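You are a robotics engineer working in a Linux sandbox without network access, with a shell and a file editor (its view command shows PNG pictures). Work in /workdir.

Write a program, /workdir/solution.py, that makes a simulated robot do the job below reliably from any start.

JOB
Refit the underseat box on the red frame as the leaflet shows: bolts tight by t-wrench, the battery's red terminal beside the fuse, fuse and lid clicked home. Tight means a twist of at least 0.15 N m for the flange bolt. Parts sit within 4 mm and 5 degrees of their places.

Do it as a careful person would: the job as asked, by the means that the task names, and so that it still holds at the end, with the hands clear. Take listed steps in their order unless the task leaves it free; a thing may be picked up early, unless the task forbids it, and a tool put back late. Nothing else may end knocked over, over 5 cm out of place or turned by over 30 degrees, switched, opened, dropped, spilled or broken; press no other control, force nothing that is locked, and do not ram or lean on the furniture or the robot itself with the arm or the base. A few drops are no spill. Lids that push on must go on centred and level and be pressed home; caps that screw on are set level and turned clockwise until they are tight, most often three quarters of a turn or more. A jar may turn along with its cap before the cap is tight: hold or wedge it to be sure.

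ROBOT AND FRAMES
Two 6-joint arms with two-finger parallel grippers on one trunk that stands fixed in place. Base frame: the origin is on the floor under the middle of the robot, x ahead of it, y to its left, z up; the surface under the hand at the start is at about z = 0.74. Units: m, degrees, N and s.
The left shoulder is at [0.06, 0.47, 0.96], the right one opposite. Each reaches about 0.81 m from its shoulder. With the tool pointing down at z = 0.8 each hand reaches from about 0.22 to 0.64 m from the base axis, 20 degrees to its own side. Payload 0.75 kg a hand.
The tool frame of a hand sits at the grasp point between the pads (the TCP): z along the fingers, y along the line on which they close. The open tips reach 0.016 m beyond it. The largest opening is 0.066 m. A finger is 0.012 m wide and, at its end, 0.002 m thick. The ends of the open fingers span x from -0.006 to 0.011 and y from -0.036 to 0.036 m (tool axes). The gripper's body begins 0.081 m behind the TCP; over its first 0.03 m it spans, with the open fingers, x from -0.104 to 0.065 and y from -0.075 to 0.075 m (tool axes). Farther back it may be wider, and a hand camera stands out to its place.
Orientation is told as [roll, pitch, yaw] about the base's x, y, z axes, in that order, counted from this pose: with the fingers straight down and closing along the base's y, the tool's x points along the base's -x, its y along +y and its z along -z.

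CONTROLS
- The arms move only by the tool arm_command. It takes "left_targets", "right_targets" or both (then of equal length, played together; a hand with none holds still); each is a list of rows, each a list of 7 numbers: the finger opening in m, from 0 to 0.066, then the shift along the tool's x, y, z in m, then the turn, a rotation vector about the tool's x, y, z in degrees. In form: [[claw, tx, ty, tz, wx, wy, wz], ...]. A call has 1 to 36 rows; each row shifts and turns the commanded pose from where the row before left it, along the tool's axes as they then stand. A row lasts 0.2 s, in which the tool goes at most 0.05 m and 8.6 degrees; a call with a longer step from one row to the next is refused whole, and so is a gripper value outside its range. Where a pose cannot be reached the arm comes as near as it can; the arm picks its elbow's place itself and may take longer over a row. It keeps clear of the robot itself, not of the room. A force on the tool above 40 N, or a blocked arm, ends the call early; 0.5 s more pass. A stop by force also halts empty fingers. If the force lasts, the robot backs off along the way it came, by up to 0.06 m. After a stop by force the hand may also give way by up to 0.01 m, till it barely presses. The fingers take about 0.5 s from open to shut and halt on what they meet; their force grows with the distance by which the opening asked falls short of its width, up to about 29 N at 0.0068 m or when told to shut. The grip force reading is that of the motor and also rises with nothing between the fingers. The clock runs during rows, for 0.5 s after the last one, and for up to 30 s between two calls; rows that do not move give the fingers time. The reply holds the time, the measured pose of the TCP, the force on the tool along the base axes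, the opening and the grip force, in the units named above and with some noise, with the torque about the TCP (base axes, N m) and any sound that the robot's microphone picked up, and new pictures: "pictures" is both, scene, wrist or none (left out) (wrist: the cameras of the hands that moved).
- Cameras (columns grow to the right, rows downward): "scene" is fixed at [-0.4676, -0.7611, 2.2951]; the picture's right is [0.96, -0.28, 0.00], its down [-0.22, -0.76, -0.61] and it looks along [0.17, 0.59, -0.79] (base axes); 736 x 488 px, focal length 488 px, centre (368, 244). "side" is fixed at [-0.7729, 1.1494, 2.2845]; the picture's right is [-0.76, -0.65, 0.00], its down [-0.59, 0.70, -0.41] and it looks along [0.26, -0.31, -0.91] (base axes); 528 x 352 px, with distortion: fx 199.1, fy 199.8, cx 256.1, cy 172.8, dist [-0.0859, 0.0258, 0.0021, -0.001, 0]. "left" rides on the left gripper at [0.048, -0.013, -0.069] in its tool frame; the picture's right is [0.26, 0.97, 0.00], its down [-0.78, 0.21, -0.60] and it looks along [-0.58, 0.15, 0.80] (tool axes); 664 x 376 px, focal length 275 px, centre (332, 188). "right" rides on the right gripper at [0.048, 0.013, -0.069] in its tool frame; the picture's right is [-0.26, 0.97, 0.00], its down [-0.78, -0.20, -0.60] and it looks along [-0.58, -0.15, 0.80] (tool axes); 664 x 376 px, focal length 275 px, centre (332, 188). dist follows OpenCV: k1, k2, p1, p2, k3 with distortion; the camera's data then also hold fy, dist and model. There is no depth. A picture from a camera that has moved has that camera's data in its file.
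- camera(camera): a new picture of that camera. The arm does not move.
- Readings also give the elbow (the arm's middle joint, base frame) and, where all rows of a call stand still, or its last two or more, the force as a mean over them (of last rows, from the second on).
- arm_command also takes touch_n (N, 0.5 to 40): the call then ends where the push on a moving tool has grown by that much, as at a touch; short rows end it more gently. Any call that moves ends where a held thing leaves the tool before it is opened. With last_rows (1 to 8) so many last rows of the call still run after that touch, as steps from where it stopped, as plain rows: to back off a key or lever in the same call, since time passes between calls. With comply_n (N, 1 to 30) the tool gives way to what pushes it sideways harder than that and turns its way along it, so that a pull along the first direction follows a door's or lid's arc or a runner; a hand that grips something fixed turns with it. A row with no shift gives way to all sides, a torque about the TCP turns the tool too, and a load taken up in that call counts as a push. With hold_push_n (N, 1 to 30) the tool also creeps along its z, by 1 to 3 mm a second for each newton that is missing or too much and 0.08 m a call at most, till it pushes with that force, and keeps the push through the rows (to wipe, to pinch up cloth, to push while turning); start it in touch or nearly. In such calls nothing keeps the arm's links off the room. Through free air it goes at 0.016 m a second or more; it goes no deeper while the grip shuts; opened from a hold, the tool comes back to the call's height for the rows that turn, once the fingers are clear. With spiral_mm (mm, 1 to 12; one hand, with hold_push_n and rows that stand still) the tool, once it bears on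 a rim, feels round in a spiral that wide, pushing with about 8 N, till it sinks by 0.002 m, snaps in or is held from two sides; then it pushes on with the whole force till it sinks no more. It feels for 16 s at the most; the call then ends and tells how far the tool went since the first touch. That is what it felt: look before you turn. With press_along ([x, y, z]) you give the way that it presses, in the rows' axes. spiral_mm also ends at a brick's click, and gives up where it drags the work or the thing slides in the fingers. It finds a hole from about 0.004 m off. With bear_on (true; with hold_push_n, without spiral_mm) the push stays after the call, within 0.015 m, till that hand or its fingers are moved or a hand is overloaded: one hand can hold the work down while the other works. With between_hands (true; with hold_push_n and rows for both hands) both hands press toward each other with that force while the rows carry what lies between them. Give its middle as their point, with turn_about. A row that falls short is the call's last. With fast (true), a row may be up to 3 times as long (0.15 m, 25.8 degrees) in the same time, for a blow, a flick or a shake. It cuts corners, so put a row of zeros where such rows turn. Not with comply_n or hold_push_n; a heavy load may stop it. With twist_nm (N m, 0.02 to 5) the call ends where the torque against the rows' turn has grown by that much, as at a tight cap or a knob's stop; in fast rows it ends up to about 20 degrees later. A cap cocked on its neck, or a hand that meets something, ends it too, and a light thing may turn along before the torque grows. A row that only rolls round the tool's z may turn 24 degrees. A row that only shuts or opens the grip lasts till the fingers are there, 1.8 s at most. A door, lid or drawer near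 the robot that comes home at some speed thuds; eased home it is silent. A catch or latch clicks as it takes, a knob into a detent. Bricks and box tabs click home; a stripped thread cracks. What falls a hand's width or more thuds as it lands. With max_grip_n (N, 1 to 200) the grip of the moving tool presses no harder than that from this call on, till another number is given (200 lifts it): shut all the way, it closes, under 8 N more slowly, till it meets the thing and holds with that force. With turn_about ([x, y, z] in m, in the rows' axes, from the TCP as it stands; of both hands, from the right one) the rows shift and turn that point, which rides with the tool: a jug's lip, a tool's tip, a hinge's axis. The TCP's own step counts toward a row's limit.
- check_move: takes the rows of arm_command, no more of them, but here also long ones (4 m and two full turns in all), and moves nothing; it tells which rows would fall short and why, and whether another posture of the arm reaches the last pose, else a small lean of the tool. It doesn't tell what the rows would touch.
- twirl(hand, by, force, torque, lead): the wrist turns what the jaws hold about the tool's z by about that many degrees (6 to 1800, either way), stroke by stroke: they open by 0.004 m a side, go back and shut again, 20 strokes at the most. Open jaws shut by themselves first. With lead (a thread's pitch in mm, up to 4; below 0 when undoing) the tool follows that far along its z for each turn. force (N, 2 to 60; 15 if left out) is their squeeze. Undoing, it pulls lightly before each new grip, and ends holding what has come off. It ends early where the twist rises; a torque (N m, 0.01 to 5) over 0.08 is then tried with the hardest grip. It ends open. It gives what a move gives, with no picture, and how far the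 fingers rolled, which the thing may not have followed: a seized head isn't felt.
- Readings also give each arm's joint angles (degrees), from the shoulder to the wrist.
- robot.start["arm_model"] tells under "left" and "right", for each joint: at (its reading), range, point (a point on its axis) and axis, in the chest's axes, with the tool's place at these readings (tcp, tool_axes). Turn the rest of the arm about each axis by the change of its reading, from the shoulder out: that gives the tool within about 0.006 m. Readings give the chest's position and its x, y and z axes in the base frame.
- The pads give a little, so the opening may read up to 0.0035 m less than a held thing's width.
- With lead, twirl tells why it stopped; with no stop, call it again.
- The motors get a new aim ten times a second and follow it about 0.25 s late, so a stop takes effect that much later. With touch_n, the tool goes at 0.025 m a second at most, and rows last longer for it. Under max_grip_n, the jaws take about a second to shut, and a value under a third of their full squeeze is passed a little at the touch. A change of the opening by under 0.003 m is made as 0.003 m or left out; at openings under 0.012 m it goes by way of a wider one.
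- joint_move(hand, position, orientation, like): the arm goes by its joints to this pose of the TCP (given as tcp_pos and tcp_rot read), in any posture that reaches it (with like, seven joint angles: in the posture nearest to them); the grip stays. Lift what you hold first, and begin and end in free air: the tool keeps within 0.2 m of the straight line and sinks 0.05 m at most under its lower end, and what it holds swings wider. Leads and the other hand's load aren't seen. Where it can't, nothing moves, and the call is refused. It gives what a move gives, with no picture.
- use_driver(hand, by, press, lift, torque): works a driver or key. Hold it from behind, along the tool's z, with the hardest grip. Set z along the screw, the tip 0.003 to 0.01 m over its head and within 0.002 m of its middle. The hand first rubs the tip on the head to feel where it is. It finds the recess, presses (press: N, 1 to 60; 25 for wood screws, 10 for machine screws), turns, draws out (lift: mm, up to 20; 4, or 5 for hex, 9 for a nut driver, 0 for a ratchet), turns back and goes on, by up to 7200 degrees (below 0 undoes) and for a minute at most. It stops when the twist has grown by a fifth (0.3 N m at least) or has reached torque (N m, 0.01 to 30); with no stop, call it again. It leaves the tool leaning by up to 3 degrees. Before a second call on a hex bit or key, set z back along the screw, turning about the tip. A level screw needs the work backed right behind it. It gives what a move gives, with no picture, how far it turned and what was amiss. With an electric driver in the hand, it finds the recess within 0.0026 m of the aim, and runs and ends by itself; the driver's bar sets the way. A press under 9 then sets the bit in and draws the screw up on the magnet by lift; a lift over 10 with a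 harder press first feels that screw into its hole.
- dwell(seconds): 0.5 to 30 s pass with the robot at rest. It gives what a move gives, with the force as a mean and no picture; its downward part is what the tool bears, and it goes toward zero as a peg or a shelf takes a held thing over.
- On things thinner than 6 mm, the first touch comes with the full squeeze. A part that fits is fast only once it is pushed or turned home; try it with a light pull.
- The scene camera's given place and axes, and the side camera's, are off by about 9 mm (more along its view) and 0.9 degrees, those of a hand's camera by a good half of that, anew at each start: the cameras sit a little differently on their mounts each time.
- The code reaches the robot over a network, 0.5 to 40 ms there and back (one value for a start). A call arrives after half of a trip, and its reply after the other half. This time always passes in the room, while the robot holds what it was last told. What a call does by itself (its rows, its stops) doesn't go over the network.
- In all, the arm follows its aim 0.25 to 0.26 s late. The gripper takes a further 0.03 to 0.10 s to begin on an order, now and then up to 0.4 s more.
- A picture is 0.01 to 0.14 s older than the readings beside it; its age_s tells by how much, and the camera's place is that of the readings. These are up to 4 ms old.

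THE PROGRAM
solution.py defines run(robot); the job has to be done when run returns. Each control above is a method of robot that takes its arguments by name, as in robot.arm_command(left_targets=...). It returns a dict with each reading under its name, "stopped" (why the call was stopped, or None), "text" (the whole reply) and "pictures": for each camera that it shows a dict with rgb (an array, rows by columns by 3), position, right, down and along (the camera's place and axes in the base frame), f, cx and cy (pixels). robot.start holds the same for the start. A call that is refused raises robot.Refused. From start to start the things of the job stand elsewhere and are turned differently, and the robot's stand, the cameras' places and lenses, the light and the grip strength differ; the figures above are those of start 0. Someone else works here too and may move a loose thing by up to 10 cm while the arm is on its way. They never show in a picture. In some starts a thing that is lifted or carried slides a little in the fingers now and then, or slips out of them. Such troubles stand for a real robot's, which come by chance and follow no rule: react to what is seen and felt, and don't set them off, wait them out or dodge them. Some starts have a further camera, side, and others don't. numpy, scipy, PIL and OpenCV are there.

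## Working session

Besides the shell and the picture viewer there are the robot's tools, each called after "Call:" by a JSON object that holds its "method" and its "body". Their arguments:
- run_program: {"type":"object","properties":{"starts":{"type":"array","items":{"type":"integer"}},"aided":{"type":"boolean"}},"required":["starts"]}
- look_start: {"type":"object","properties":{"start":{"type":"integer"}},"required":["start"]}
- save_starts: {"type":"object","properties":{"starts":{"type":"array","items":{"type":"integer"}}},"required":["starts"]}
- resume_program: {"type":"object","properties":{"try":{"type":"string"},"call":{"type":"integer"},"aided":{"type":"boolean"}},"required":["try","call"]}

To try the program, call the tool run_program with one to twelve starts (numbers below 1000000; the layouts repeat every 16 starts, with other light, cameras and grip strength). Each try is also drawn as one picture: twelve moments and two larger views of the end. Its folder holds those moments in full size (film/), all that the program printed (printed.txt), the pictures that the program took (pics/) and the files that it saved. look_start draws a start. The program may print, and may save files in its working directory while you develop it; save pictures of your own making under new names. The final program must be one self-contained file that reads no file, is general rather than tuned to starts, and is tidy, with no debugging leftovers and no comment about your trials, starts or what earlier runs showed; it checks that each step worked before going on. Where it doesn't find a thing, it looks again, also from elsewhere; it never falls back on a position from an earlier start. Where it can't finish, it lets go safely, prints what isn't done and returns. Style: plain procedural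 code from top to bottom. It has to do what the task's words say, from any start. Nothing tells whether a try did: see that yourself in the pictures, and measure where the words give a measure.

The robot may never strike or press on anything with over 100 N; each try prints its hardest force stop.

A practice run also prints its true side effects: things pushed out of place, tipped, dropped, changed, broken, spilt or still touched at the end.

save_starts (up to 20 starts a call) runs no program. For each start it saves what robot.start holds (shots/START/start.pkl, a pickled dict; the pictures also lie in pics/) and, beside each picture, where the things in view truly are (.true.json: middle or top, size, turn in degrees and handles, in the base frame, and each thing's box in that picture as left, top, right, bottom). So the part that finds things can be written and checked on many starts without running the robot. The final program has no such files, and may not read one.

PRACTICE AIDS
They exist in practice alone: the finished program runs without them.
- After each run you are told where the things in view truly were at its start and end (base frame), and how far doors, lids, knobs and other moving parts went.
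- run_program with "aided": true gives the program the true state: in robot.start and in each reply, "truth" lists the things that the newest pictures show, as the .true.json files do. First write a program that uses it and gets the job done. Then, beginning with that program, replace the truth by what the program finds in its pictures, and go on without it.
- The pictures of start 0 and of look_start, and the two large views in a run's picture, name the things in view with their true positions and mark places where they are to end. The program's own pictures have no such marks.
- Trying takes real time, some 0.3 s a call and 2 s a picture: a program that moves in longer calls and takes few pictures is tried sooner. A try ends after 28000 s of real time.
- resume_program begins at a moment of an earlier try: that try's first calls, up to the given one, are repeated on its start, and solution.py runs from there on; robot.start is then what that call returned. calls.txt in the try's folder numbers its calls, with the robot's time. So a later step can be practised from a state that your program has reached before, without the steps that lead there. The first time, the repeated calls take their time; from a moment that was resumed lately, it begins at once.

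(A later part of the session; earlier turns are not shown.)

View /workdir/tmp/m_scene_0.png

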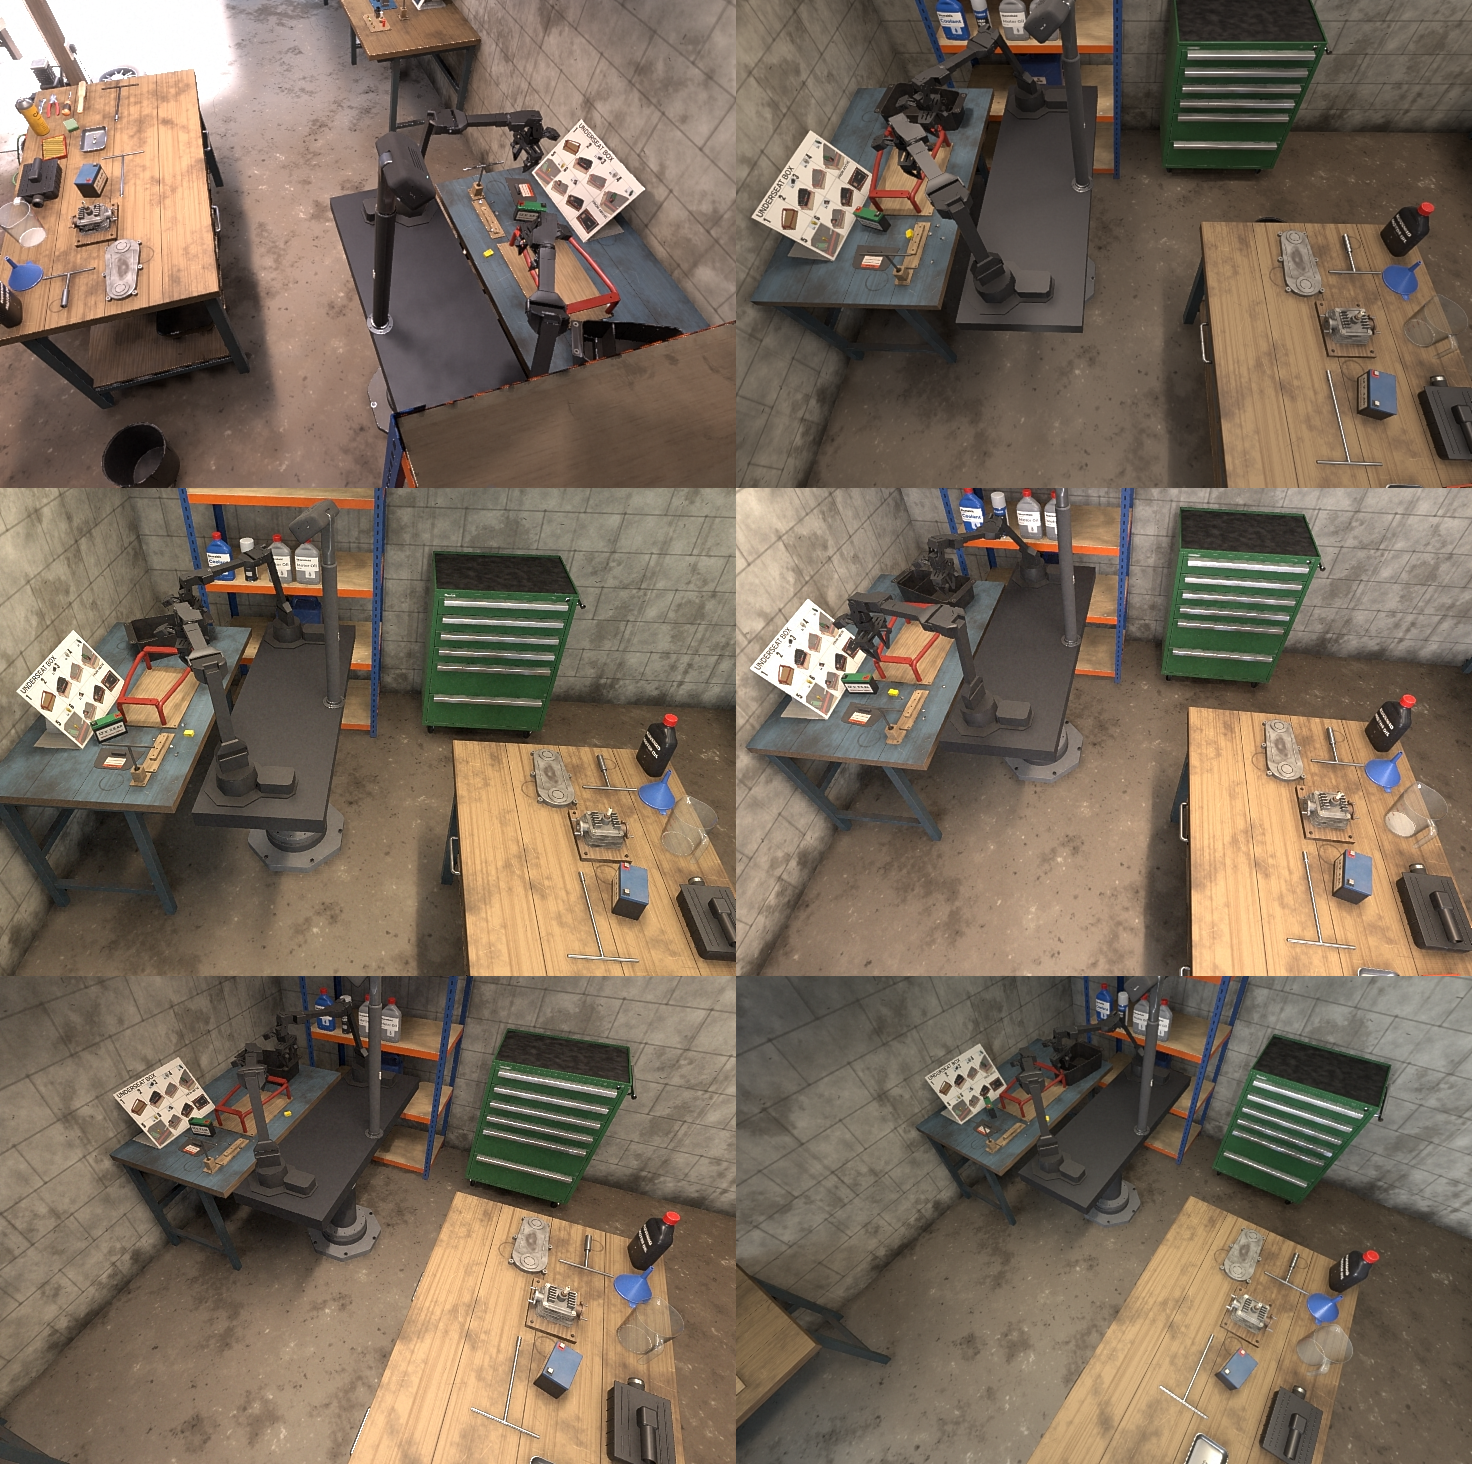

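View /workdir/tmp/m_left_0.png

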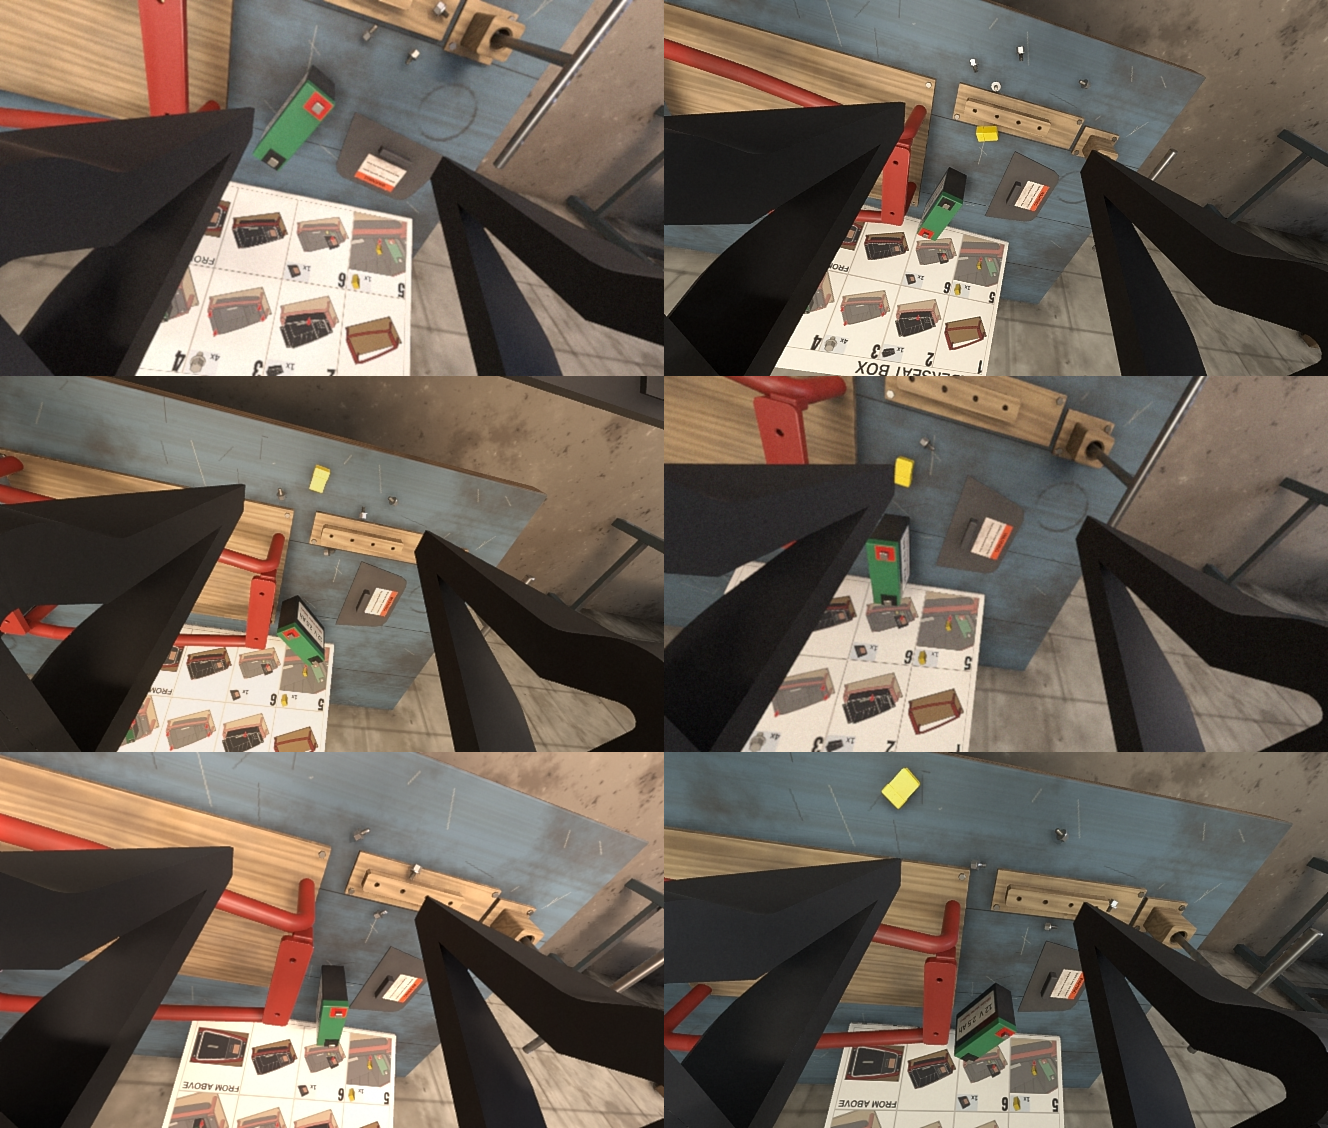

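View /workdir/tmp/m_right_0.png

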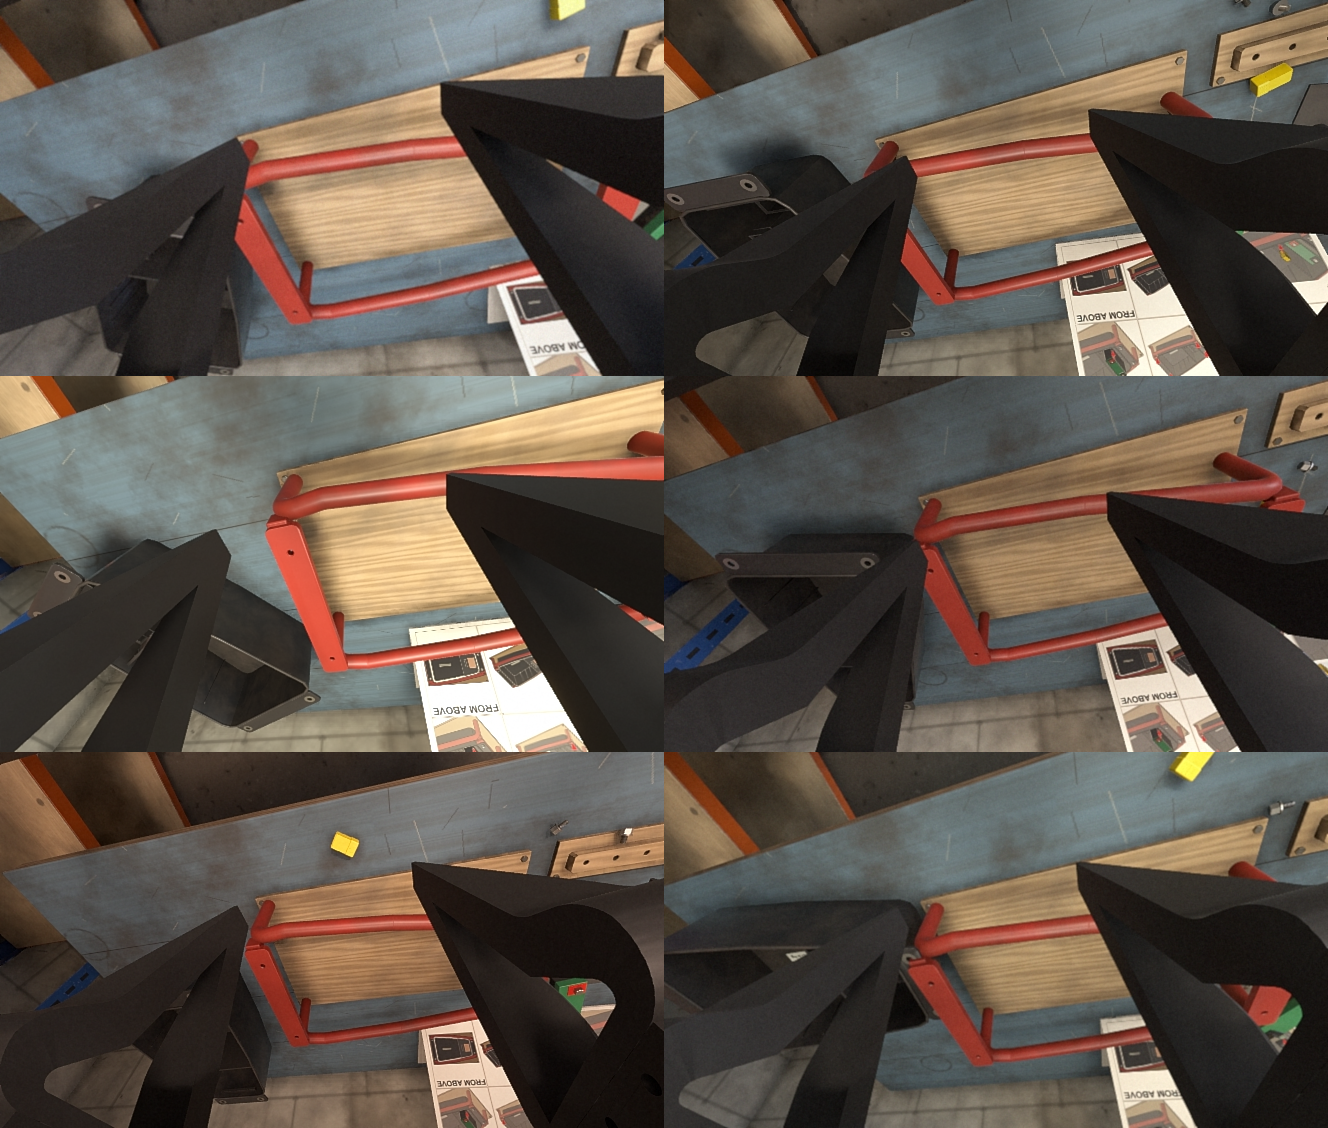

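```bash
cd /workdir; mkdir -p dev; cat > dev/base0.py <<'E'
import numpy as np, pickle, time
from scipy.spatial.transform import Rotation as Rot
R0=np.diag([-1.,1,-1])
def rmat(rpy): return Rot.from_euler('xyz',rpy,degrees=True).as_matrix()@R0
def rpy_of(R): return Rot.from_matrix(R@R0).as_euler('xyz',degrees=True)
class S: pass
def init(robot):
    S.robot=robot; S.last=robot.start
    S.cmd={h:(np.array(robot.start[h+'_tcp_pos']),rmat(robot.start[h+'_tcp_rot'])) for h in('left','right')}
    S.gap={h:0.066 for h in ('left','right')}
def meas(h): return np.array(S.last[h+'_tcp_pos']),rmat(S.last[h+'_tcp_rot'])
def rows_to(h,p,R,gap,step=0.04,ang=7.5):
    p0,Ra=S.cmd[h]
    rv=Rot.from_matrix(Ra.T@R).as_rotvec()
    n=int(max(1,np.ceil(np.linalg.norm(p-p0)/step),np.ceil(np.degrees(np.linalg.norm(rv))/ang)))
    rows=[];Rc=Ra
    for i in range(n):
        rows.append([gap,*(Rc.T@((p-p0)/n)),*np.degrees(rv/n)])
        Rc=Rc@Rot.from_rotvec(rv/n).as_matrix()
    return [[float(x) for x in r] for r in rows]
def go(h,p,R,gap=None,pic=None,**kw):
    p=np.array(p,float)
    if gap is None: gap=S.gap[h]
    S.gap[h]=gap
    rows=rows_to(h,p,R,gap)
    while rows:
        S.last=S.robot.arm_command(**{h+'_targets':rows[:36]},**kw); rows=rows[36:]
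    S.cmd[h]=(p,R)
    m,Rm=meas(h)
    print(h,'t',S.last['t'],'cmd',p.round(4),rpy_of(R).round(1),'err',((m-p)*1000).round(1),np.degrees(Rot.from_matrix(Rm@R.T).as_rotvec()).round(1),'F',S.last[h+'_wrist_force'],'q',S.last[h+'_joint angles'],S.last['stopped'])
    if pic: return S.robot.camera(camera=h)
E
cat dev/base0.py > solution.py; cat >> solution.py <<'E'
def run(robot):
    init(robot)
    go('left',[0.45,0.39,1.05],rmat([0,0,0]))
    print(S.last['text'])
    r=go('left',[0.66,0.40,1.02],rmat([0,-15,-15]),pic=1)
    print(r['text']); print({k:(v if k!='pictures' else list(v)) for k,v in r.items()})
    go('left',[0.68,0.45,1.0],rmat([0,-15,-15]),pic=1)
    go('left',[0.68,0.32,1.0],rmat([0,-15,-15]),pic=1)
    go('left',[0.69,0.50,0.93],rmat([0,-15,-15]),pic=1)
    go('left',[0.69,0.38,0.93],rmat([0,-15,-15]),pic=1)
    go('left',[0.69,0.27,0.93],rmat([0,-15,-15]),pic=1)
    go('left',[0.5,0.35,1.05],rmat([0,0,0]))
    go('left',[0.40,0.35,0.98],rmat([0,30,-15]),pic=1)
    go('left',[0.40,0.15,0.98],rmat([0,30,-15]),pic=1)
    go('left',[0.40,0.45,1.05],rmat([0,0,0]))
    go('right',[0.45,0.0,1.10],rmat([0,30,15]),pic=1)
    go('right',[0.52,-0.32,1.10],rmat([0,30,15]),pic=1)
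    go('right',[0.52,-0.32,0.97],rmat([0,30,15]),pic=1)
    go('right',[0.45,-0.3,0.97],rmat([0,0,-15]),pic=1)
E
```

```text
(no output)
```

Call:
{"method": "run_program", "body": {"starts": [0], "aided": true}}

```text
start 0: the program ran to its end; ended at 22 s after 27 calls; force stops 0; side effects: none; picture: runs/003_start0/film.png
truly, at the start (base frame, m): underseat box middle [0.55, -0.319, 0.795], turned -29.0 degrees; slim battery middle [0.544, 0.352, 0.787], turned -114.0 degrees; flange bolt middle [0.442, 0.474, 0.747], turned -140.0 degrees; flange bolt middle [0.388, 0.484, 0.755], turned -108.0 degrees; flange bolt middle [0.429, 0.415, 0.747], turned 37.0 degrees; fuse block middle [0.307, 0.223, 0.748], turned -166.0 degrees; battery lid middle [0.597, 0.506, 0.749], turned 169.0 degrees; short t-wrench middle [0.395, 0.54, 0.83], turned 0.0 degrees; leaflet middle [0.794, 0.387, 0.873], turned -88.0 degrees
truly, at the end (base frame, m): underseat box middle [0.55, -0.319, 0.795], turned -29.0 degrees; slim battery middle [0.544, 0.352, 0.787], turned -114.0 degrees; flange bolt middle [0.388, 0.484, 0.755], turned -108.0 degrees; flange bolt middle [0.363, 0.324, 0.755], turned 79.0 degrees; fuse block middle [0.307, 0.223, 0.748], turned -166.0 degrees; battery lid middle [0.597, 0.506, 0.749], turned 169.0 degrees; short t-wrench middle [0.395, 0.54, 0.83], turned 0.0 degrees; coolant bottle middle [0.382, -0.657, 1.059], turned 176.0 degrees
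 0.749], 'size': [0.106, 0.174, 0.019], 'yaw': 169.0, 'tilt': 0, 'foot_top_z': [0.74, 0.759]}, {'name': 'leaflet', 'centre': [0.794, 0.387, 0.873], 'size': [0.42, 0.193, 0.265], 'yaw': -88.0, 'tilt': 0, 'foot_top_z': [0.74, 1.005]}, {'name': 'short t-wrench', 'centre': [0.395, 0.54, 0.83], 'size': [0.18, 0.017, 0.165], 'yaw': 0.0, 'tilt': 0, 'foot_top_z': [0.748, 0.913]}], 'pictures': ['left']}
left t 3.3 cmd [0.68 0.45 1.  ] [  0. -15. -15.] err [-19.6 -33.   12.1] [-0.   0.6  0.7] F [-4.5, 1.5, 0.0] q [4.2, 54.1, 0.0, 12.8, 2.7, 99.0, -9.3] None
left t 4.3 cmd [0.68 0.32 1.  ] [  0. -15. -15.] err [-21.3  61.5  12.4] [-0.4  0.  -0.1] F [1.3, -0.7, 0.7] q [7.6, 54.6, 0.0, 11.8, 2.3, 98.7, -6.8] None
left t 5.9 cmd [0.69 0.5  0.93] [  0. -15. -15.] err [-24.3  66.9  10.9] [-0.2  0.3  0.7] F [-21.9, -4.5, -5.2] q [-11.2, 50.3, 0.0, 34.3, 6.6, 82.2, -25.6] None
left t 7.0 cmd [0.69 0.38 0.93] [  0. -15. -15.] err [-22.6  59.4  -3.5] [-0.3  1.6 -0.3] F [22.8, -1.1, 1.3] q [1.6, 48.1, 0.0, 40.9, 3.9, 78.0, -13.9] None
left t 8.2 cmd [0.69 0.27 0.93] [  0. -15. -15.] err [-23.2  61.4  10.4] [-0.   0.2 -0.2] F [-21.8, 4.9, -4.1] q [12.6, 52.4, 0.0, 30.4, 0.8, 82.5, -2.7] None
left t 9.9 cmd [0.5  0.35 1.05] [0. 0. 0.] err [-17.7  63.1   5.6] [-0.1  0.1  0. ] F [13.7, -1.4, 2.9] q [7.6, 13.3, 0.0, 73.4, 0.1, 93.5, 7.6] None
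left t 11.5 cmd [0.4  0.35 0.98] [  0.  30. -15.] err [-20.6  63.6  14.1] [-0.4 -1.5  0.6] F [1.6, 0.2, 2.4] q [11.0, 13.4, 0.0, 89.8, -1.6, 105.2, -3.4] None
left t 13.0 cmd [0.4  0.15 0.98] [  0.  30. -15.] err [-24.4  64.5  11.9] [ 0.3 -0.7  0.1] F [-11.5, 7.9, -3.8] q [34.5, 29.4, 0.0, 65.7, 9.9, 112.8, 21.2] None
left t 15.3 cmd [0.4  0.45 1.05] [0. 0. 0.] err [-23.2  63.8  11.8] [-0.2  0.5  0.3] F [9.8, 1.1, 4.7] q [-7.9, -7.1, 0.0, 97.8, 0.1, 89.9, -7.7] None
right t 16.2 cmd [0.45 0.   1.1 ] [-0. 30. 15.] err [-138.6    5.1  -81.6] [  2.9 -26.1 -12.8] F [-4.9, -8.6, -1.8] q [61.1, 50.6, 0.0, 17.1, 3.1, 115.1, 60.6] None
right t 18.7 cmd [ 0.52 -0.32  1.1 ] [-0. 30. 15.] err [-2.125e+02 -2.000e-01 -8.870e+01] [  3.2 -25.2 -12.5] F [7.1, 4.1, 1.8] q [30.1, -9.4, 0.0, 110.0, 1.7, 83.9, 27.6] None
right t 20.1 cmd [ 0.52 -0.32  0.97] [-0. 30. 15.] err [-1.577e+02  1.000e-01 -6.840e+01] [  3.7 -25.9 -12.6] F [0.2, 0.2, 4.4] q [25.6, 6.1, 0.0, 114.2, 1.6, 63.4, 22.7] None
right t 21.8 cmd [ 0.45 -0.3   0.97] [  0.   0. -15.] err [-143.8   14.7 -100.1] [  3.  -25.  -12.7] F [5.7, 6.2, -3.2] q [48.8, -4.9, 0.0, 140.2, -36.0, 32.6, 105.3] None
```

```bash
cd /workdir; R=runs/003_start0; ls -R $R | head -80; cut -c1-900 $R/printed.txt | head -70; cat $R/calls.txt | cut -c1-200
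```

```text
runs/003_start0:
calls.txt
film
film.png
pics
printed.txt
solution.py

runs/003_start0/film:
00_0s.png
01_0s.png
02_6s.png
03_6s.png
04_6s.png
05_11s.png
06_11s.png
07_19s.png
08_19s.png
09_19s.png
10_22s.png
11_22s.png

runs/003_start0/pics:
000_left.json
000_left.png
000_right.json
000_right.png
000_scene.json
000_scene.png
000_side.json
000_side.png
003_left.json
003_left.png
005_left.json
005_left.png
007_left.json
007_left.png
010_left.json
010_left.png
012_left.json
012_left.png
014_left.json
014_left.png
018_left.json
018_left.png
020_left.json
020_left.png
023_right.json
023_right.png
026_right.json
026_right.png
028_right.json
028_right.png
030_right.json
030_right.png
left t 0.8 cmd [0.45 0.39 1.05] [0. 0. 0.] err [-0.4 -0.8  1.4] [-0.1 -0.1 -0. ] F [2.0, -1.1, 2.9] q [11.7, 7.4, 0.0, 82.3, 0.1, 90.2, 11.7] None
t: 0.8
left_tcp_pos: [0.4496, 0.3892, 1.0514]
left_tcp_rot: [-0.1, -0.1, 0.0]
left_wrist_force: [2.0, -1.1, 2.9]
left_ft_torque: [0.12, 0.28, 0.03]
left_finger_gap: 0.0661
left_finger_force: 0.1
left_joint angles: [11.7, 7.4, 0.0, 82.3, 0.1, 90.2, 11.7]
left_elbow: [0.1558, 0.4501, 1.2503]
right_tcp_pos: [0.2879, 0.0087, 1.0016]
right_tcp_rot: [-0.8, 0.6, 0.3]
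right_wrist_force: [0.6, 1.4, 0.9]
right_ft_torque: [-0.17, -0.01, 0.01]
right_finger_gap: 0.0661
right_finger_force: 0.1
right_joint angles: [64.5, 39.8, 0.0, 40.8, 0.2, 100.4, 64.2]
right_elbow: [0.162, -0.255, 1.1521]
left joints allow a turn about the tool's z of: [180.0, -160.0]
chest position: [-0.0, -0.0001, 0.9599]
chest axes: [[1.0, 0.0, 0.0], [0.0, 1.0, 0.0], [0.0, 0.0, 1.0]]
left t 2.5 cmd [0.66 0.4  1.02] [  0. -15. -15.] err [-4.8 -1.1  1.5] [-0.1  0.3  0.4] F [-7.5, 0.0, -0.7] q [6.1, 52.3, 0.0, 14.4, 2.3, 98.8, -7.8] None
taken
{'stopped': None, 'text': 'taken', 'taken': '', 'truth': [{'name': 'underseat box', 'centre': [0.55, -0.319, 0.795], 'size': [0.393, 0.23, 0.11], 'yaw': -29.0, 'tilt': 0, 'foot_top_z': [0.74, 0.85]}, {'name': 'slim battery', 'centre': [0.544, 0.352, 0.787], 'size': [0.039, 0.113, 0.094], 'yaw': -114.0, 'tilt': 0, 'foot_top_z': [0.74, 0.834]}, {'name': 'fuse block', 'centre': [0.307, 0.223, 0.748], 'size': [0.016, 0.022, 0.034], 'yaw': -166.0, 'tilt': 87, 'foot_top_z': [0.739, 0.757]}, {'name': 'battery lid', 'centre': [0.597, 0.506, 0.749], 'size': [0.106, 0.174, 0.019], 'yaw': 169.0, 'tilt': 0, 'foot_top_z': [0.74, 0.759]}, {'name': 'leaflet', 'centre': [0.794, 0.387, 0.873], 'size': [0.42, 0.193, 0.265], 'yaw': -88.0, 'tilt': 0, 'foot_top_z': [0.74, 1.005]}, {'name': 'short t-wrench', 'centre': [0.395, 0.54, 0.83], 'size': [0.18, 0.017, 0.165], 'yaw': 0.0, 'tilt': 0, 'foot_top_z': [0.7
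left t 3.3 cmd [0.68 0.45 1.  ] [  0. -15. -15.] err [-19.6 -33.   12.1] [-0.   0.6  0.7] F [-4.5, 1.5, 0.0] q [4.2, 54.1, 0.0, 12.8, 2.7, 99.0, -9.3] None
left t 4.3 cmd [0.68 0.32 1.  ] [  0. -15. -15.] err [-21.3  61.5  12.4] [-0.4  0.  -0.1] F [1.3, -0.7, 0.7] q [7.6, 54.6, 0.0, 11.8, 2.3, 98.7, -6.8] None
left t 5.9 cmd [0.69 0.5  0.93] [  0. -15. -15.] err [-24.3  66.9  10.9] [-0.2  0.3  0.7] F [-21.9, -4.5, -5.2] q [-11.2, 50.3, 0.0, 34.3, 6.6, 82.2, -25.6] None
left t 7.0 cmd [0.69 0.38 0.93] [  0. -15. -15.] err [-22.6  59.4  -3.5] [-0.3  1.6 -0.3] F [22.8, -1.1, 1.3] q [1.6, 48.1, 0.0, 40.9, 3.9, 78.0, -13.9] None
left t 8.2 cmd [0.69 0.27 0.93] [  0. -15. -15.] err [-23.2  61.4  10.4] [-0.   0.2 -0.2] F [-21.8, 4.9, -4.1] q [12.6, 52.4, 0.0, 30.4, 0.8, 82.5, -2.7] None
left t 9.9 cmd [0.5  0.35 1.05] [0. 0. 0.] err [-17.7  63.1   5.6] [-0.1  0.1  0. ] F [13.7, -1.4, 2.9] q [7.6, 13.3, 0.0, 73.4, 0.1, 93.5, 7.6] None
left t 11.5 cmd [0.4  0.35 0.98] [  0.  30. -15.] err [-20.6  63.6  14.1] [-0.4 -1.5  0.6] F [1.6, 0.2, 2.4] q [11.0, 13.4, 0.0, 89.8, -1.6, 105.2, -3.4] None
left t 13.0 cmd [0.4  0.15 0.98] [  0.  30. -15.] err [-24.4  64.5  11.9] [ 0.3 -0.7  0.1] F [-11.5, 7.9, -3.8] q [34.5, 29.4, 0.0, 65.7, 9.9, 112.8, 21.2] None
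left t 15.3 cmd [0.4  0.45 1.05] [0. 0. 0.] err [-23.2  63.8  11.8] [-0.2  0.5  0.3] F [9.8, 1.1, 4.7] q [-7.9, -7.1, 0.0, 97.8, 0.1, 89.9, -7.7] None
right t 16.2 cmd [0.45 0.   1.1 ] [-0. 30. 15.] err [-138.6    5.1  -81.6] [  2.9 -26.1 -12.8] F [-4.9, -8.6, -1.8] q [61.1, 50.6, 0.0, 17.1, 3.1, 115.1, 60.6] None
right t 18.7 cmd [ 0.52 -0.32  1.1 ] [-0. 30. 15.] err [-2.125e+02 -2.000e-01 -8.870e+01] [  3.2 -25.2 -12.5] F [7.1, 4.1, 1.8] q [30.1, -9.4, 0.0, 110.0, 1.7, 83.9, 27.6] None
right t 20.1 cmd [ 0.52 -0.32  0.97] [-0. 30. 15.] err [-1.577e+02  1.000e-01 -6.840e+01] [  3.7 -25.9 -12.6] F [0.2, 0.2, 4.4] q [25.6, 6.1, 0.0, 114.2, 1.6, 63.4, 22.7] None
right t 21.8 cmd [ 0.45 -0.3   0.97] [  0.   0. -15.] err [-143.8   14.7 -100.1] [  3.  -25.  -12.7] F [5.7, 6.2, -3.2] q [48.8, -4.9, 0.0, 140.2, -36.0, 32.6, 105.3] None
1 0.8 s arm_command
2 2.5 s arm_command
3 2.6 s camera
4 3.3 s arm_command
5 3.3 s camera
6 4.3 s arm_command
7 4.3 s camera
8 5.9 s arm_command
9 5.9 s camera
10 7.0 s arm_command
11 7.0 s camera
12 8.2 s arm_command
13 8.2 s camera
14 9.9 s arm_command
15 11.5 s arm_command
16 11.5 s camera
17 13.0 s arm_command
18 13.1 s camera
19 15.3 s arm_command
20 16.2 s arm_command
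21 16.2 s camera
22 18.7 s arm_command
23 18.7 s camera
24 20.1 s arm_command
25 20.1 s camera
26 21.8 s arm_command
27 21.8 s camera
```

```bash
cd /workdir; cat > dev/mont.py <<'E'
import sys
from PIL import Image, ImageDraw
# usage: mont.py out cols scale rot files...
out,cols,sc,rot=sys.argv[1],int(sys.argv[2]),float(sys.argv[3]),int(sys.argv[4])
ims=[]
for f in sys.argv[5:]:
    i=Image.open(f).convert('RGB')
    if rot: i=i.rotate(rot)
    i=i.resize((int(i.size[0]*sc),int(i.size[1]*sc)),Image.LANCZOS)
    ImageDraw.Draw(i).text((3,3),f.split('/')[-1],fill=(255,255,0))
    ims.append(i)
w=max(i.size[0] for i in ims);h=max(i.size[1] for i in ims)
M=Image.new('RGB',(w*cols,h*((len(ims)+cols-1)//cols)))
for j,i in enumerate(ims): M.paste(i,((j%cols)*w,(j//cols)*h))
M.save(out)
E
P=runs/003_start0/pics; python3 dev/mont.py tmp/a.png 2 1.2 180 $P/003_left.png $P/007_left.png $P/010_left.png $P/012_left.png $P/014_left.png $P/018_left.png;  python3 dev/mont.py tmp/b.png 2 1 180 $P/020_left.png $P/023_right.png $P/026_right.png $P/028_right.png
```

```text
(no output)
```

View /workdir/tmp/a.png

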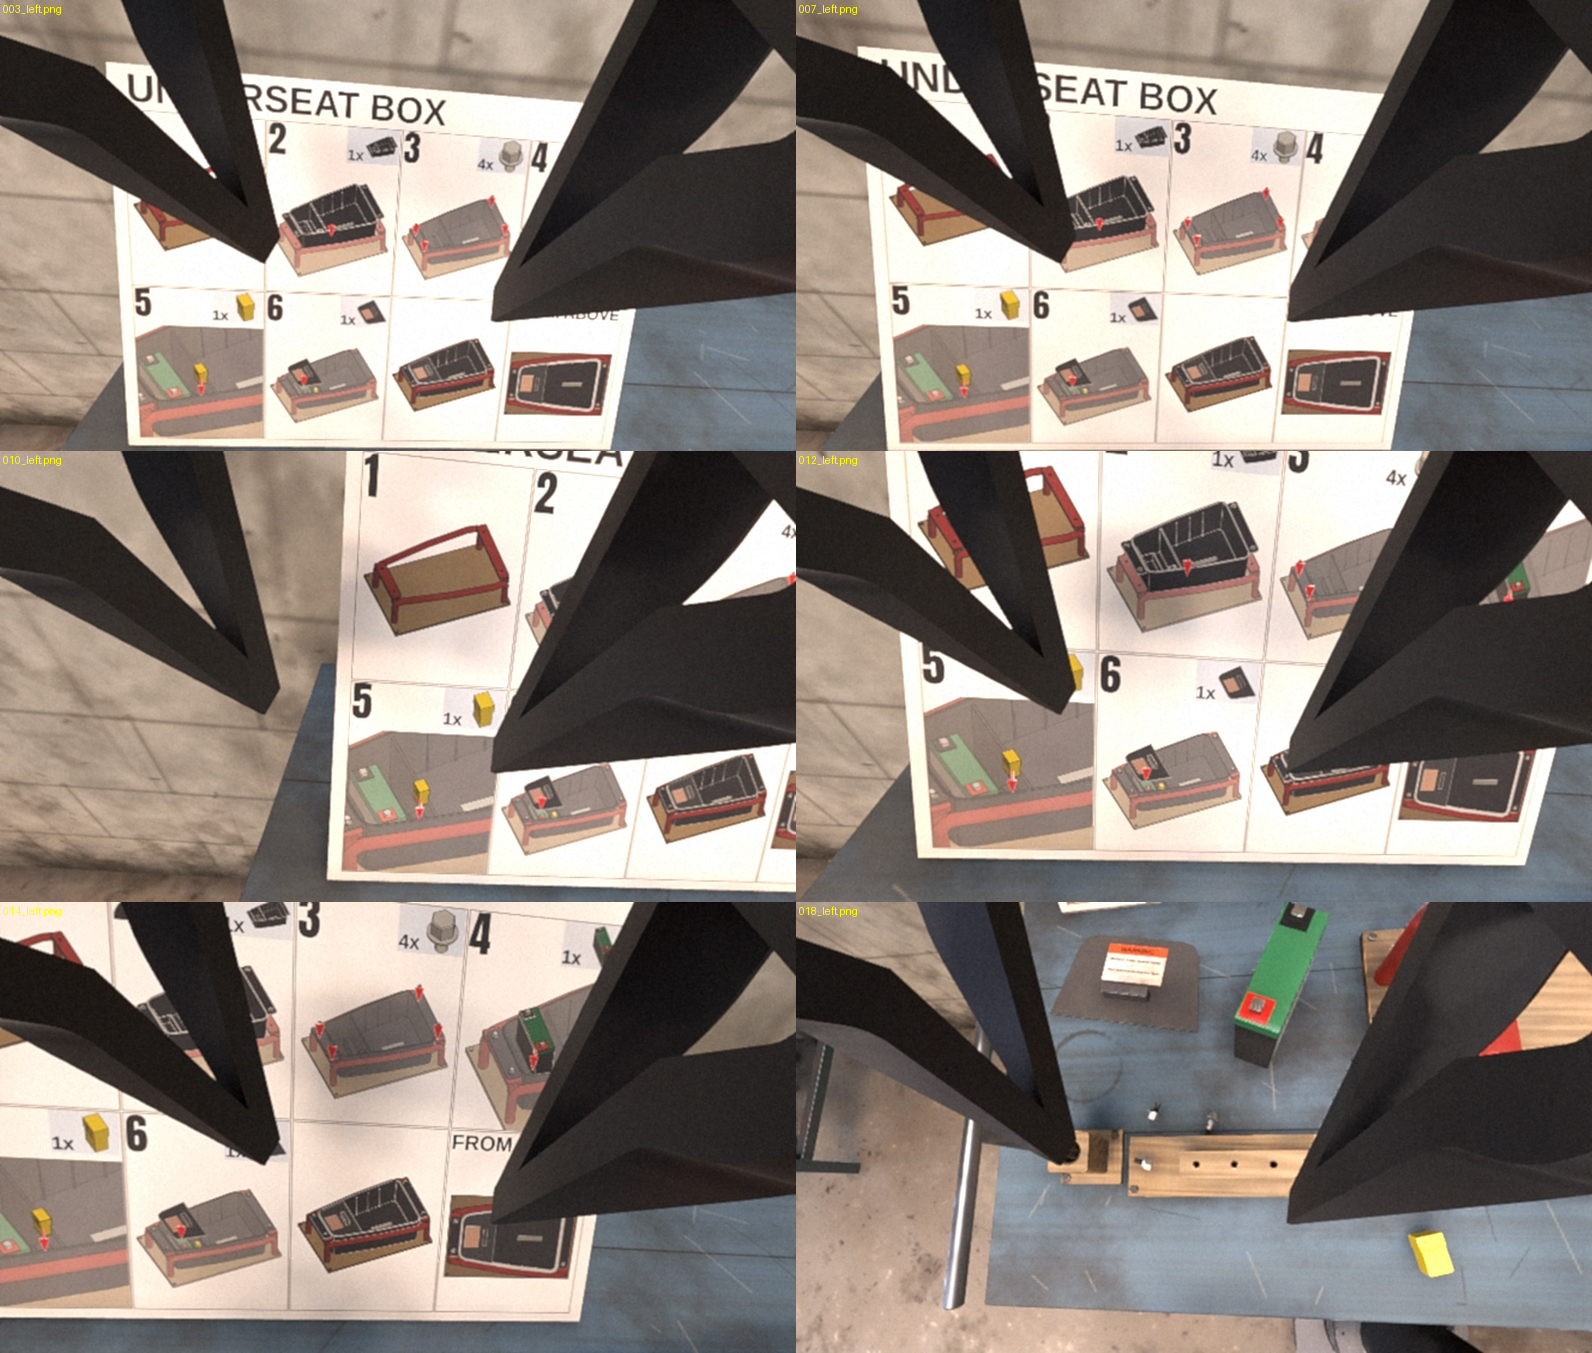

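View /workdir/tmp/b.png

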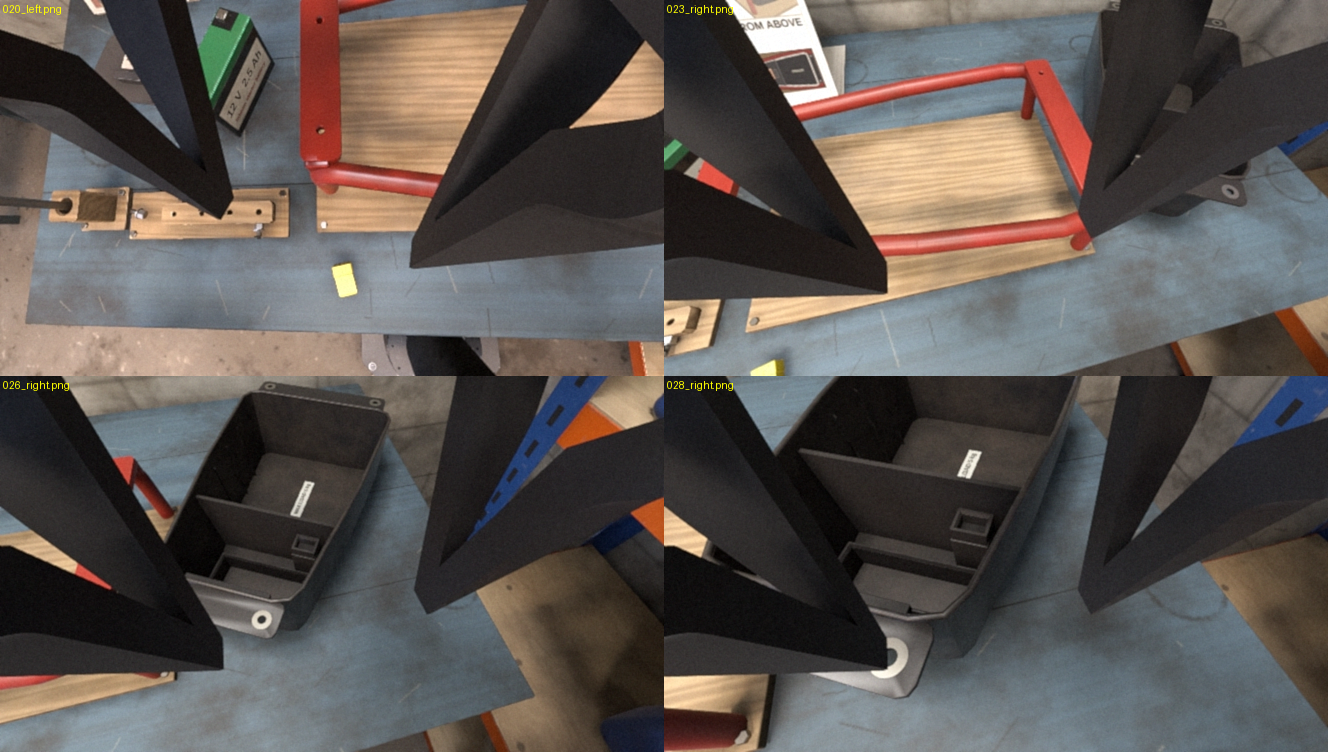

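```bash
cd /workdir; df -h . | tail -1
cat > dev/kin.py <<'E'
import numpy as np
from scipy.spatial.transform import Rotation as Rot
DOWN=np.diag([-1.,1,-1])
def rmat(rpy): return Rot.from_euler('xyz',rpy,degrees=True).as_matrix()@DOWN
def rpy_of(R): return Rot.from_matrix(R@DOWN).as_euler('xyz',degrees=True)
def rot(axis,deg): return Rot.from_rotvec(np.asarray(axis,float)*np.radians(deg)).as_matrix()
def pose(R,p):
    T=np.eye(4);T[:3,:3]=R;T[:3,3]=p;return T
E
python3 - <<'E'
import sys; sys.path.insert(0,'dev')
from kin import *
import pickle
np.set_printoptions(precision=4,suppress=True,linewidth=200)
for s in [0,1,5]:
  d=pickle.load(open(f'shots/{s}/start.pkl','rb'))
  for h in ('left','right'):
    m=d['arm_model'][h]
    P=np.array(m['point']);A=np.array(m['axis']);T=pose(np.array(m['tool_axes']).T,m['tcp'])
    for j in [6,5,4,3,1,0][::-1]:
        R=rot(A[j]/np.linalg.norm(A[j]),-m['at'][j]); p=P[j].copy()
        for k in range(j+1,7):
            P[k]=p+R@(P[k]-p);A[k]=R@A[k]
        T=pose(R,p-R@p)@T
    print(s,h);print(np.c_[P,A][[0,1,3,4,5,6]] if s==0 else '');print(T[:3].ravel())
    c=d['pictures'][h];Tc=pose(np.c_[c['right'],c['down'],c['along']],c['position'])
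    Tt=pose(rmat(d[h+'_tcp_rot']),d[h+'_tcp_pos'])
    print('cam',(np.linalg.inv(Tt)@Tc)[:3].T.ravel(),c['f'],c['cx'],c['cy'])
for s in range(16):
  d=pickle.load(open(f'shots/{s}/start.pkl','rb'))
  for h in ('left','right'):
    c=d['pictures'][h];Tc=pose(np.c_[c['right'],c['down'],c['along']],c['position'])
    Tt=pose(rmat(d[h+'_tcp_rot']),d[h+'_tcp_pos'])
    print(s,h,(np.linalg.inv(Tt)@Tc)[:3,2:].T.ravel(),c['f'],c['cx'],c['cy'],c.get('dist'))
E
```

```text
/dev/vda        252G  1.5G   80G   2% /
0 left
[[ 0.06    0.47   -0.048   0.      0.     -1.    ]
 [ 0.06    0.47    0.     -0.0001  1.      0.    ]
 [ 0.1195  0.47    0.3    -0.0001  1.     -0.    ]
 [ 0.1195  0.47    0.5001  0.      0.     -1.    ]
 [ 0.1195  0.47    0.6     0.      1.     -0.    ]
 [ 0.1196  0.47    0.7047 -0.     -0.     -1.    ]]
[ 1.      0.0008 -0.0008  0.1195 -0.0009  1.      0.      0.47    0.0008 -0.      1.      0.7998]
cam [ 0.2549  0.967   0.001  -0.7753  0.205  -0.5974 -0.578   0.1516  0.8019  0.0479 -0.0127 -0.0698] 275.4 332.0 188.0
0 right
[[ 0.06   -0.47   -0.048   0.      0.      1.    ]
 [ 0.06   -0.47    0.      0.0001  1.      0.    ]
 [ 0.1195 -0.4701  0.3     0.0001  1.      0.    ]
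 [ 0.1196 -0.47    0.5    -0.0001  0.      1.    ]
 [ 0.1195 -0.47    0.6001  0.0001  1.     -0.0001]
 [ 0.1195 -0.47    0.7048 -0.      0.      1.    ]]
[ 1.     -0.0007 -0.0008  0.1194  0.0008  1.      0.     -0.47    0.0008  0.      1.      0.7998]
cam [-0.2564  0.9665 -0.0001 -0.7749 -0.2056 -0.5976 -0.5777 -0.1532  0.8018  0.0484  0.0121 -0.0692] 275.4 332.0 188.0
1 left

[ 1.      0.0007 -0.0008  0.1195 -0.0008  1.      0.      0.47    0.0008 -0.      1.      0.7998]
cam [ 0.2556  0.9667 -0.0007 -0.7761  0.2049 -0.5963 -0.5764  0.153   0.8027  0.0475 -0.0126 -0.0698] 275.4 332.0 188.0
1 right

[ 1.     -0.0007 -0.0009  0.1193  0.0007  1.     -0.0001 -0.47    0.0009 -0.      1.      0.7997]
cam [-0.2568  0.9665  0.0011 -0.7765 -0.2056 -0.5955 -0.5754 -0.1538  0.8033  0.0475  0.0138 -0.0693] 275.4 332.0 188.0
5 left

[ 1.      0.0008 -0.0008  0.1195 -0.0008  1.     -0.0001  0.47    0.0009  0.      1.      0.7997]
cam [ 0.2566  0.9666  0.0015 -0.7745  0.2065 -0.5979 -0.5782  0.1522  0.8016  0.0479 -0.0131 -0.07  ] 275.4 332.0 188.0
5 right

[ 1.     -0.0007 -0.0007  0.1196  0.0007  1.      0.     -0.47    0.0007 -0.0001  1.      0.7998]
cam [-0.2565  0.9666  0.0003 -0.7746 -0.2053 -0.5982 -0.578  -0.1536  0.8013  0.0466  0.0126 -0.0691] 275.4 332.0 188.0
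0 left [-0.578   0.1516  0.8019  0.0479 -0.0127 -0.0698] 275.4 332.0 188.0 None
0 right [-0.5777 -0.1532  0.8018  0.0484  0.0121 -0.0692] 275.4 332.0 188.0 None
1 left [-0.5764  0.153   0.8027  0.0475 -0.0126 -0.0698] 275.4 332.0 188.0 None
1 right [-0.5754 -0.1538  0.8033  0.0475  0.0138 -0.0693] 275.4 332.0 188.0 None
2 left [-0.5763  0.1543  0.8025  0.0477 -0.0129 -0.0697] 275.4 332.0 188.0 None
2 right [-0.5772 -0.1513  0.8024  0.0469  0.0125 -0.0692] 275.4 332.0 188.0 None
3 left [-0.5771  0.1534  0.8021  0.0474 -0.013  -0.0698] 275.4 332.0 188.0 None
3 right [-0.5766 -0.1516  0.8028  0.047   0.0132 -0.0692] 275.4 332.0 188.0 None
4 left [-0.5767  0.1529  0.8024  0.0483 -0.0126 -0.0698] 275.4 332.0 188.0 None
4 right [-0.5773 -0.1534  0.802   0.0484  0.0114 -0.0693] 275.4 332.0 188.0 None
5 left [-0.5782  0.1522  0.8016  0.0479 -0.0131 -0.07  ] 275.4 332.0 188.0 None
5 right [-0.578  -0.1536  0.8013  0.0466  0.0126 -0.0691] 275.4 332.0 188.0 None
6 left [-0.5767  0.1528  0.8026  0.0476 -0.0127 -0.0697] 275.4 332.0 188.0 None
6 right [-0.5768 -0.1539  0.8023  0.0467  0.0129 -0.0688] 275.4 332.0 188.0 None
7 left [-0.5774  0.1521  0.8022  0.0478 -0.0125 -0.0694] 275.4 332.0 188.0 None
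7 right [-0.5775 -0.1538  0.8017  0.0488  0.0133 -0.0692] 275.4 332.0 188.0 None
8 left [-0.5778  0.1534  0.8016  0.0475 -0.0126 -0.0697] 275.4 332.0 188.0 None
8 right [-0.5775 -0.1527  0.8019  0.0471  0.0142 -0.0691] 275.4 332.0 188.0 None
9 left [-0.5765  0.1527  0.8026  0.0473 -0.0126 -0.0698] 275.4 332.0 188.0 None
9 right [-0.5762 -0.152   0.803   0.0475  0.014  -0.069 ] 275.4 332.0 188.0 None
10 left [-0.5784  0.1545  0.8009  0.0479 -0.0126 -0.0698] 275.4 332.0 188.0 None
10 right [-0.5791 -0.1513  0.8012  0.0484  0.0117 -0.0691] 275.4 332.0 188.0 None
11 left [-0.576   0.1528  0.8031  0.0482 -0.0126 -0.0697] 275.4 332.0 188.0 None
11 right [-0.5768 -0.1526  0.8024  0.0484  0.0119 -0.0695] 275.4 332.0 188.0 None
12 left [-0.5756  0.1536  0.8032  0.0477 -0.0128 -0.0698] 275.4 332.0 188.0 None
12 right [-0.5757 -0.1525  0.8033  0.047   0.0131 -0.0691] 275.4 332.0 188.0 None
13 left [-0.5757  0.1547  0.8029  0.0474 -0.013  -0.0697] 275.4 332.0 188.0 None
13 right [-0.5775 -0.1513  0.8022  0.0468  0.013  -0.0692] 275.4 332.0 188.0 None
14 left [-0.5758  0.1538  0.8031  0.0474 -0.0128 -0.0695] 275.4 332.0 188.0 None
14 right [-0.5761 -0.1508  0.8034  0.0468  0.0134 -0.0691] 275.4 332.0 188.0 None
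15 left [-0.5754  0.1529  0.8035  0.0476 -0.0124 -0.0696] 275.4 332.0 188.0 None
15 right [-0.5747 -0.1528  0.8039  0.0484  0.0129 -0.0694] 275.4 332.0 188.0 None
```

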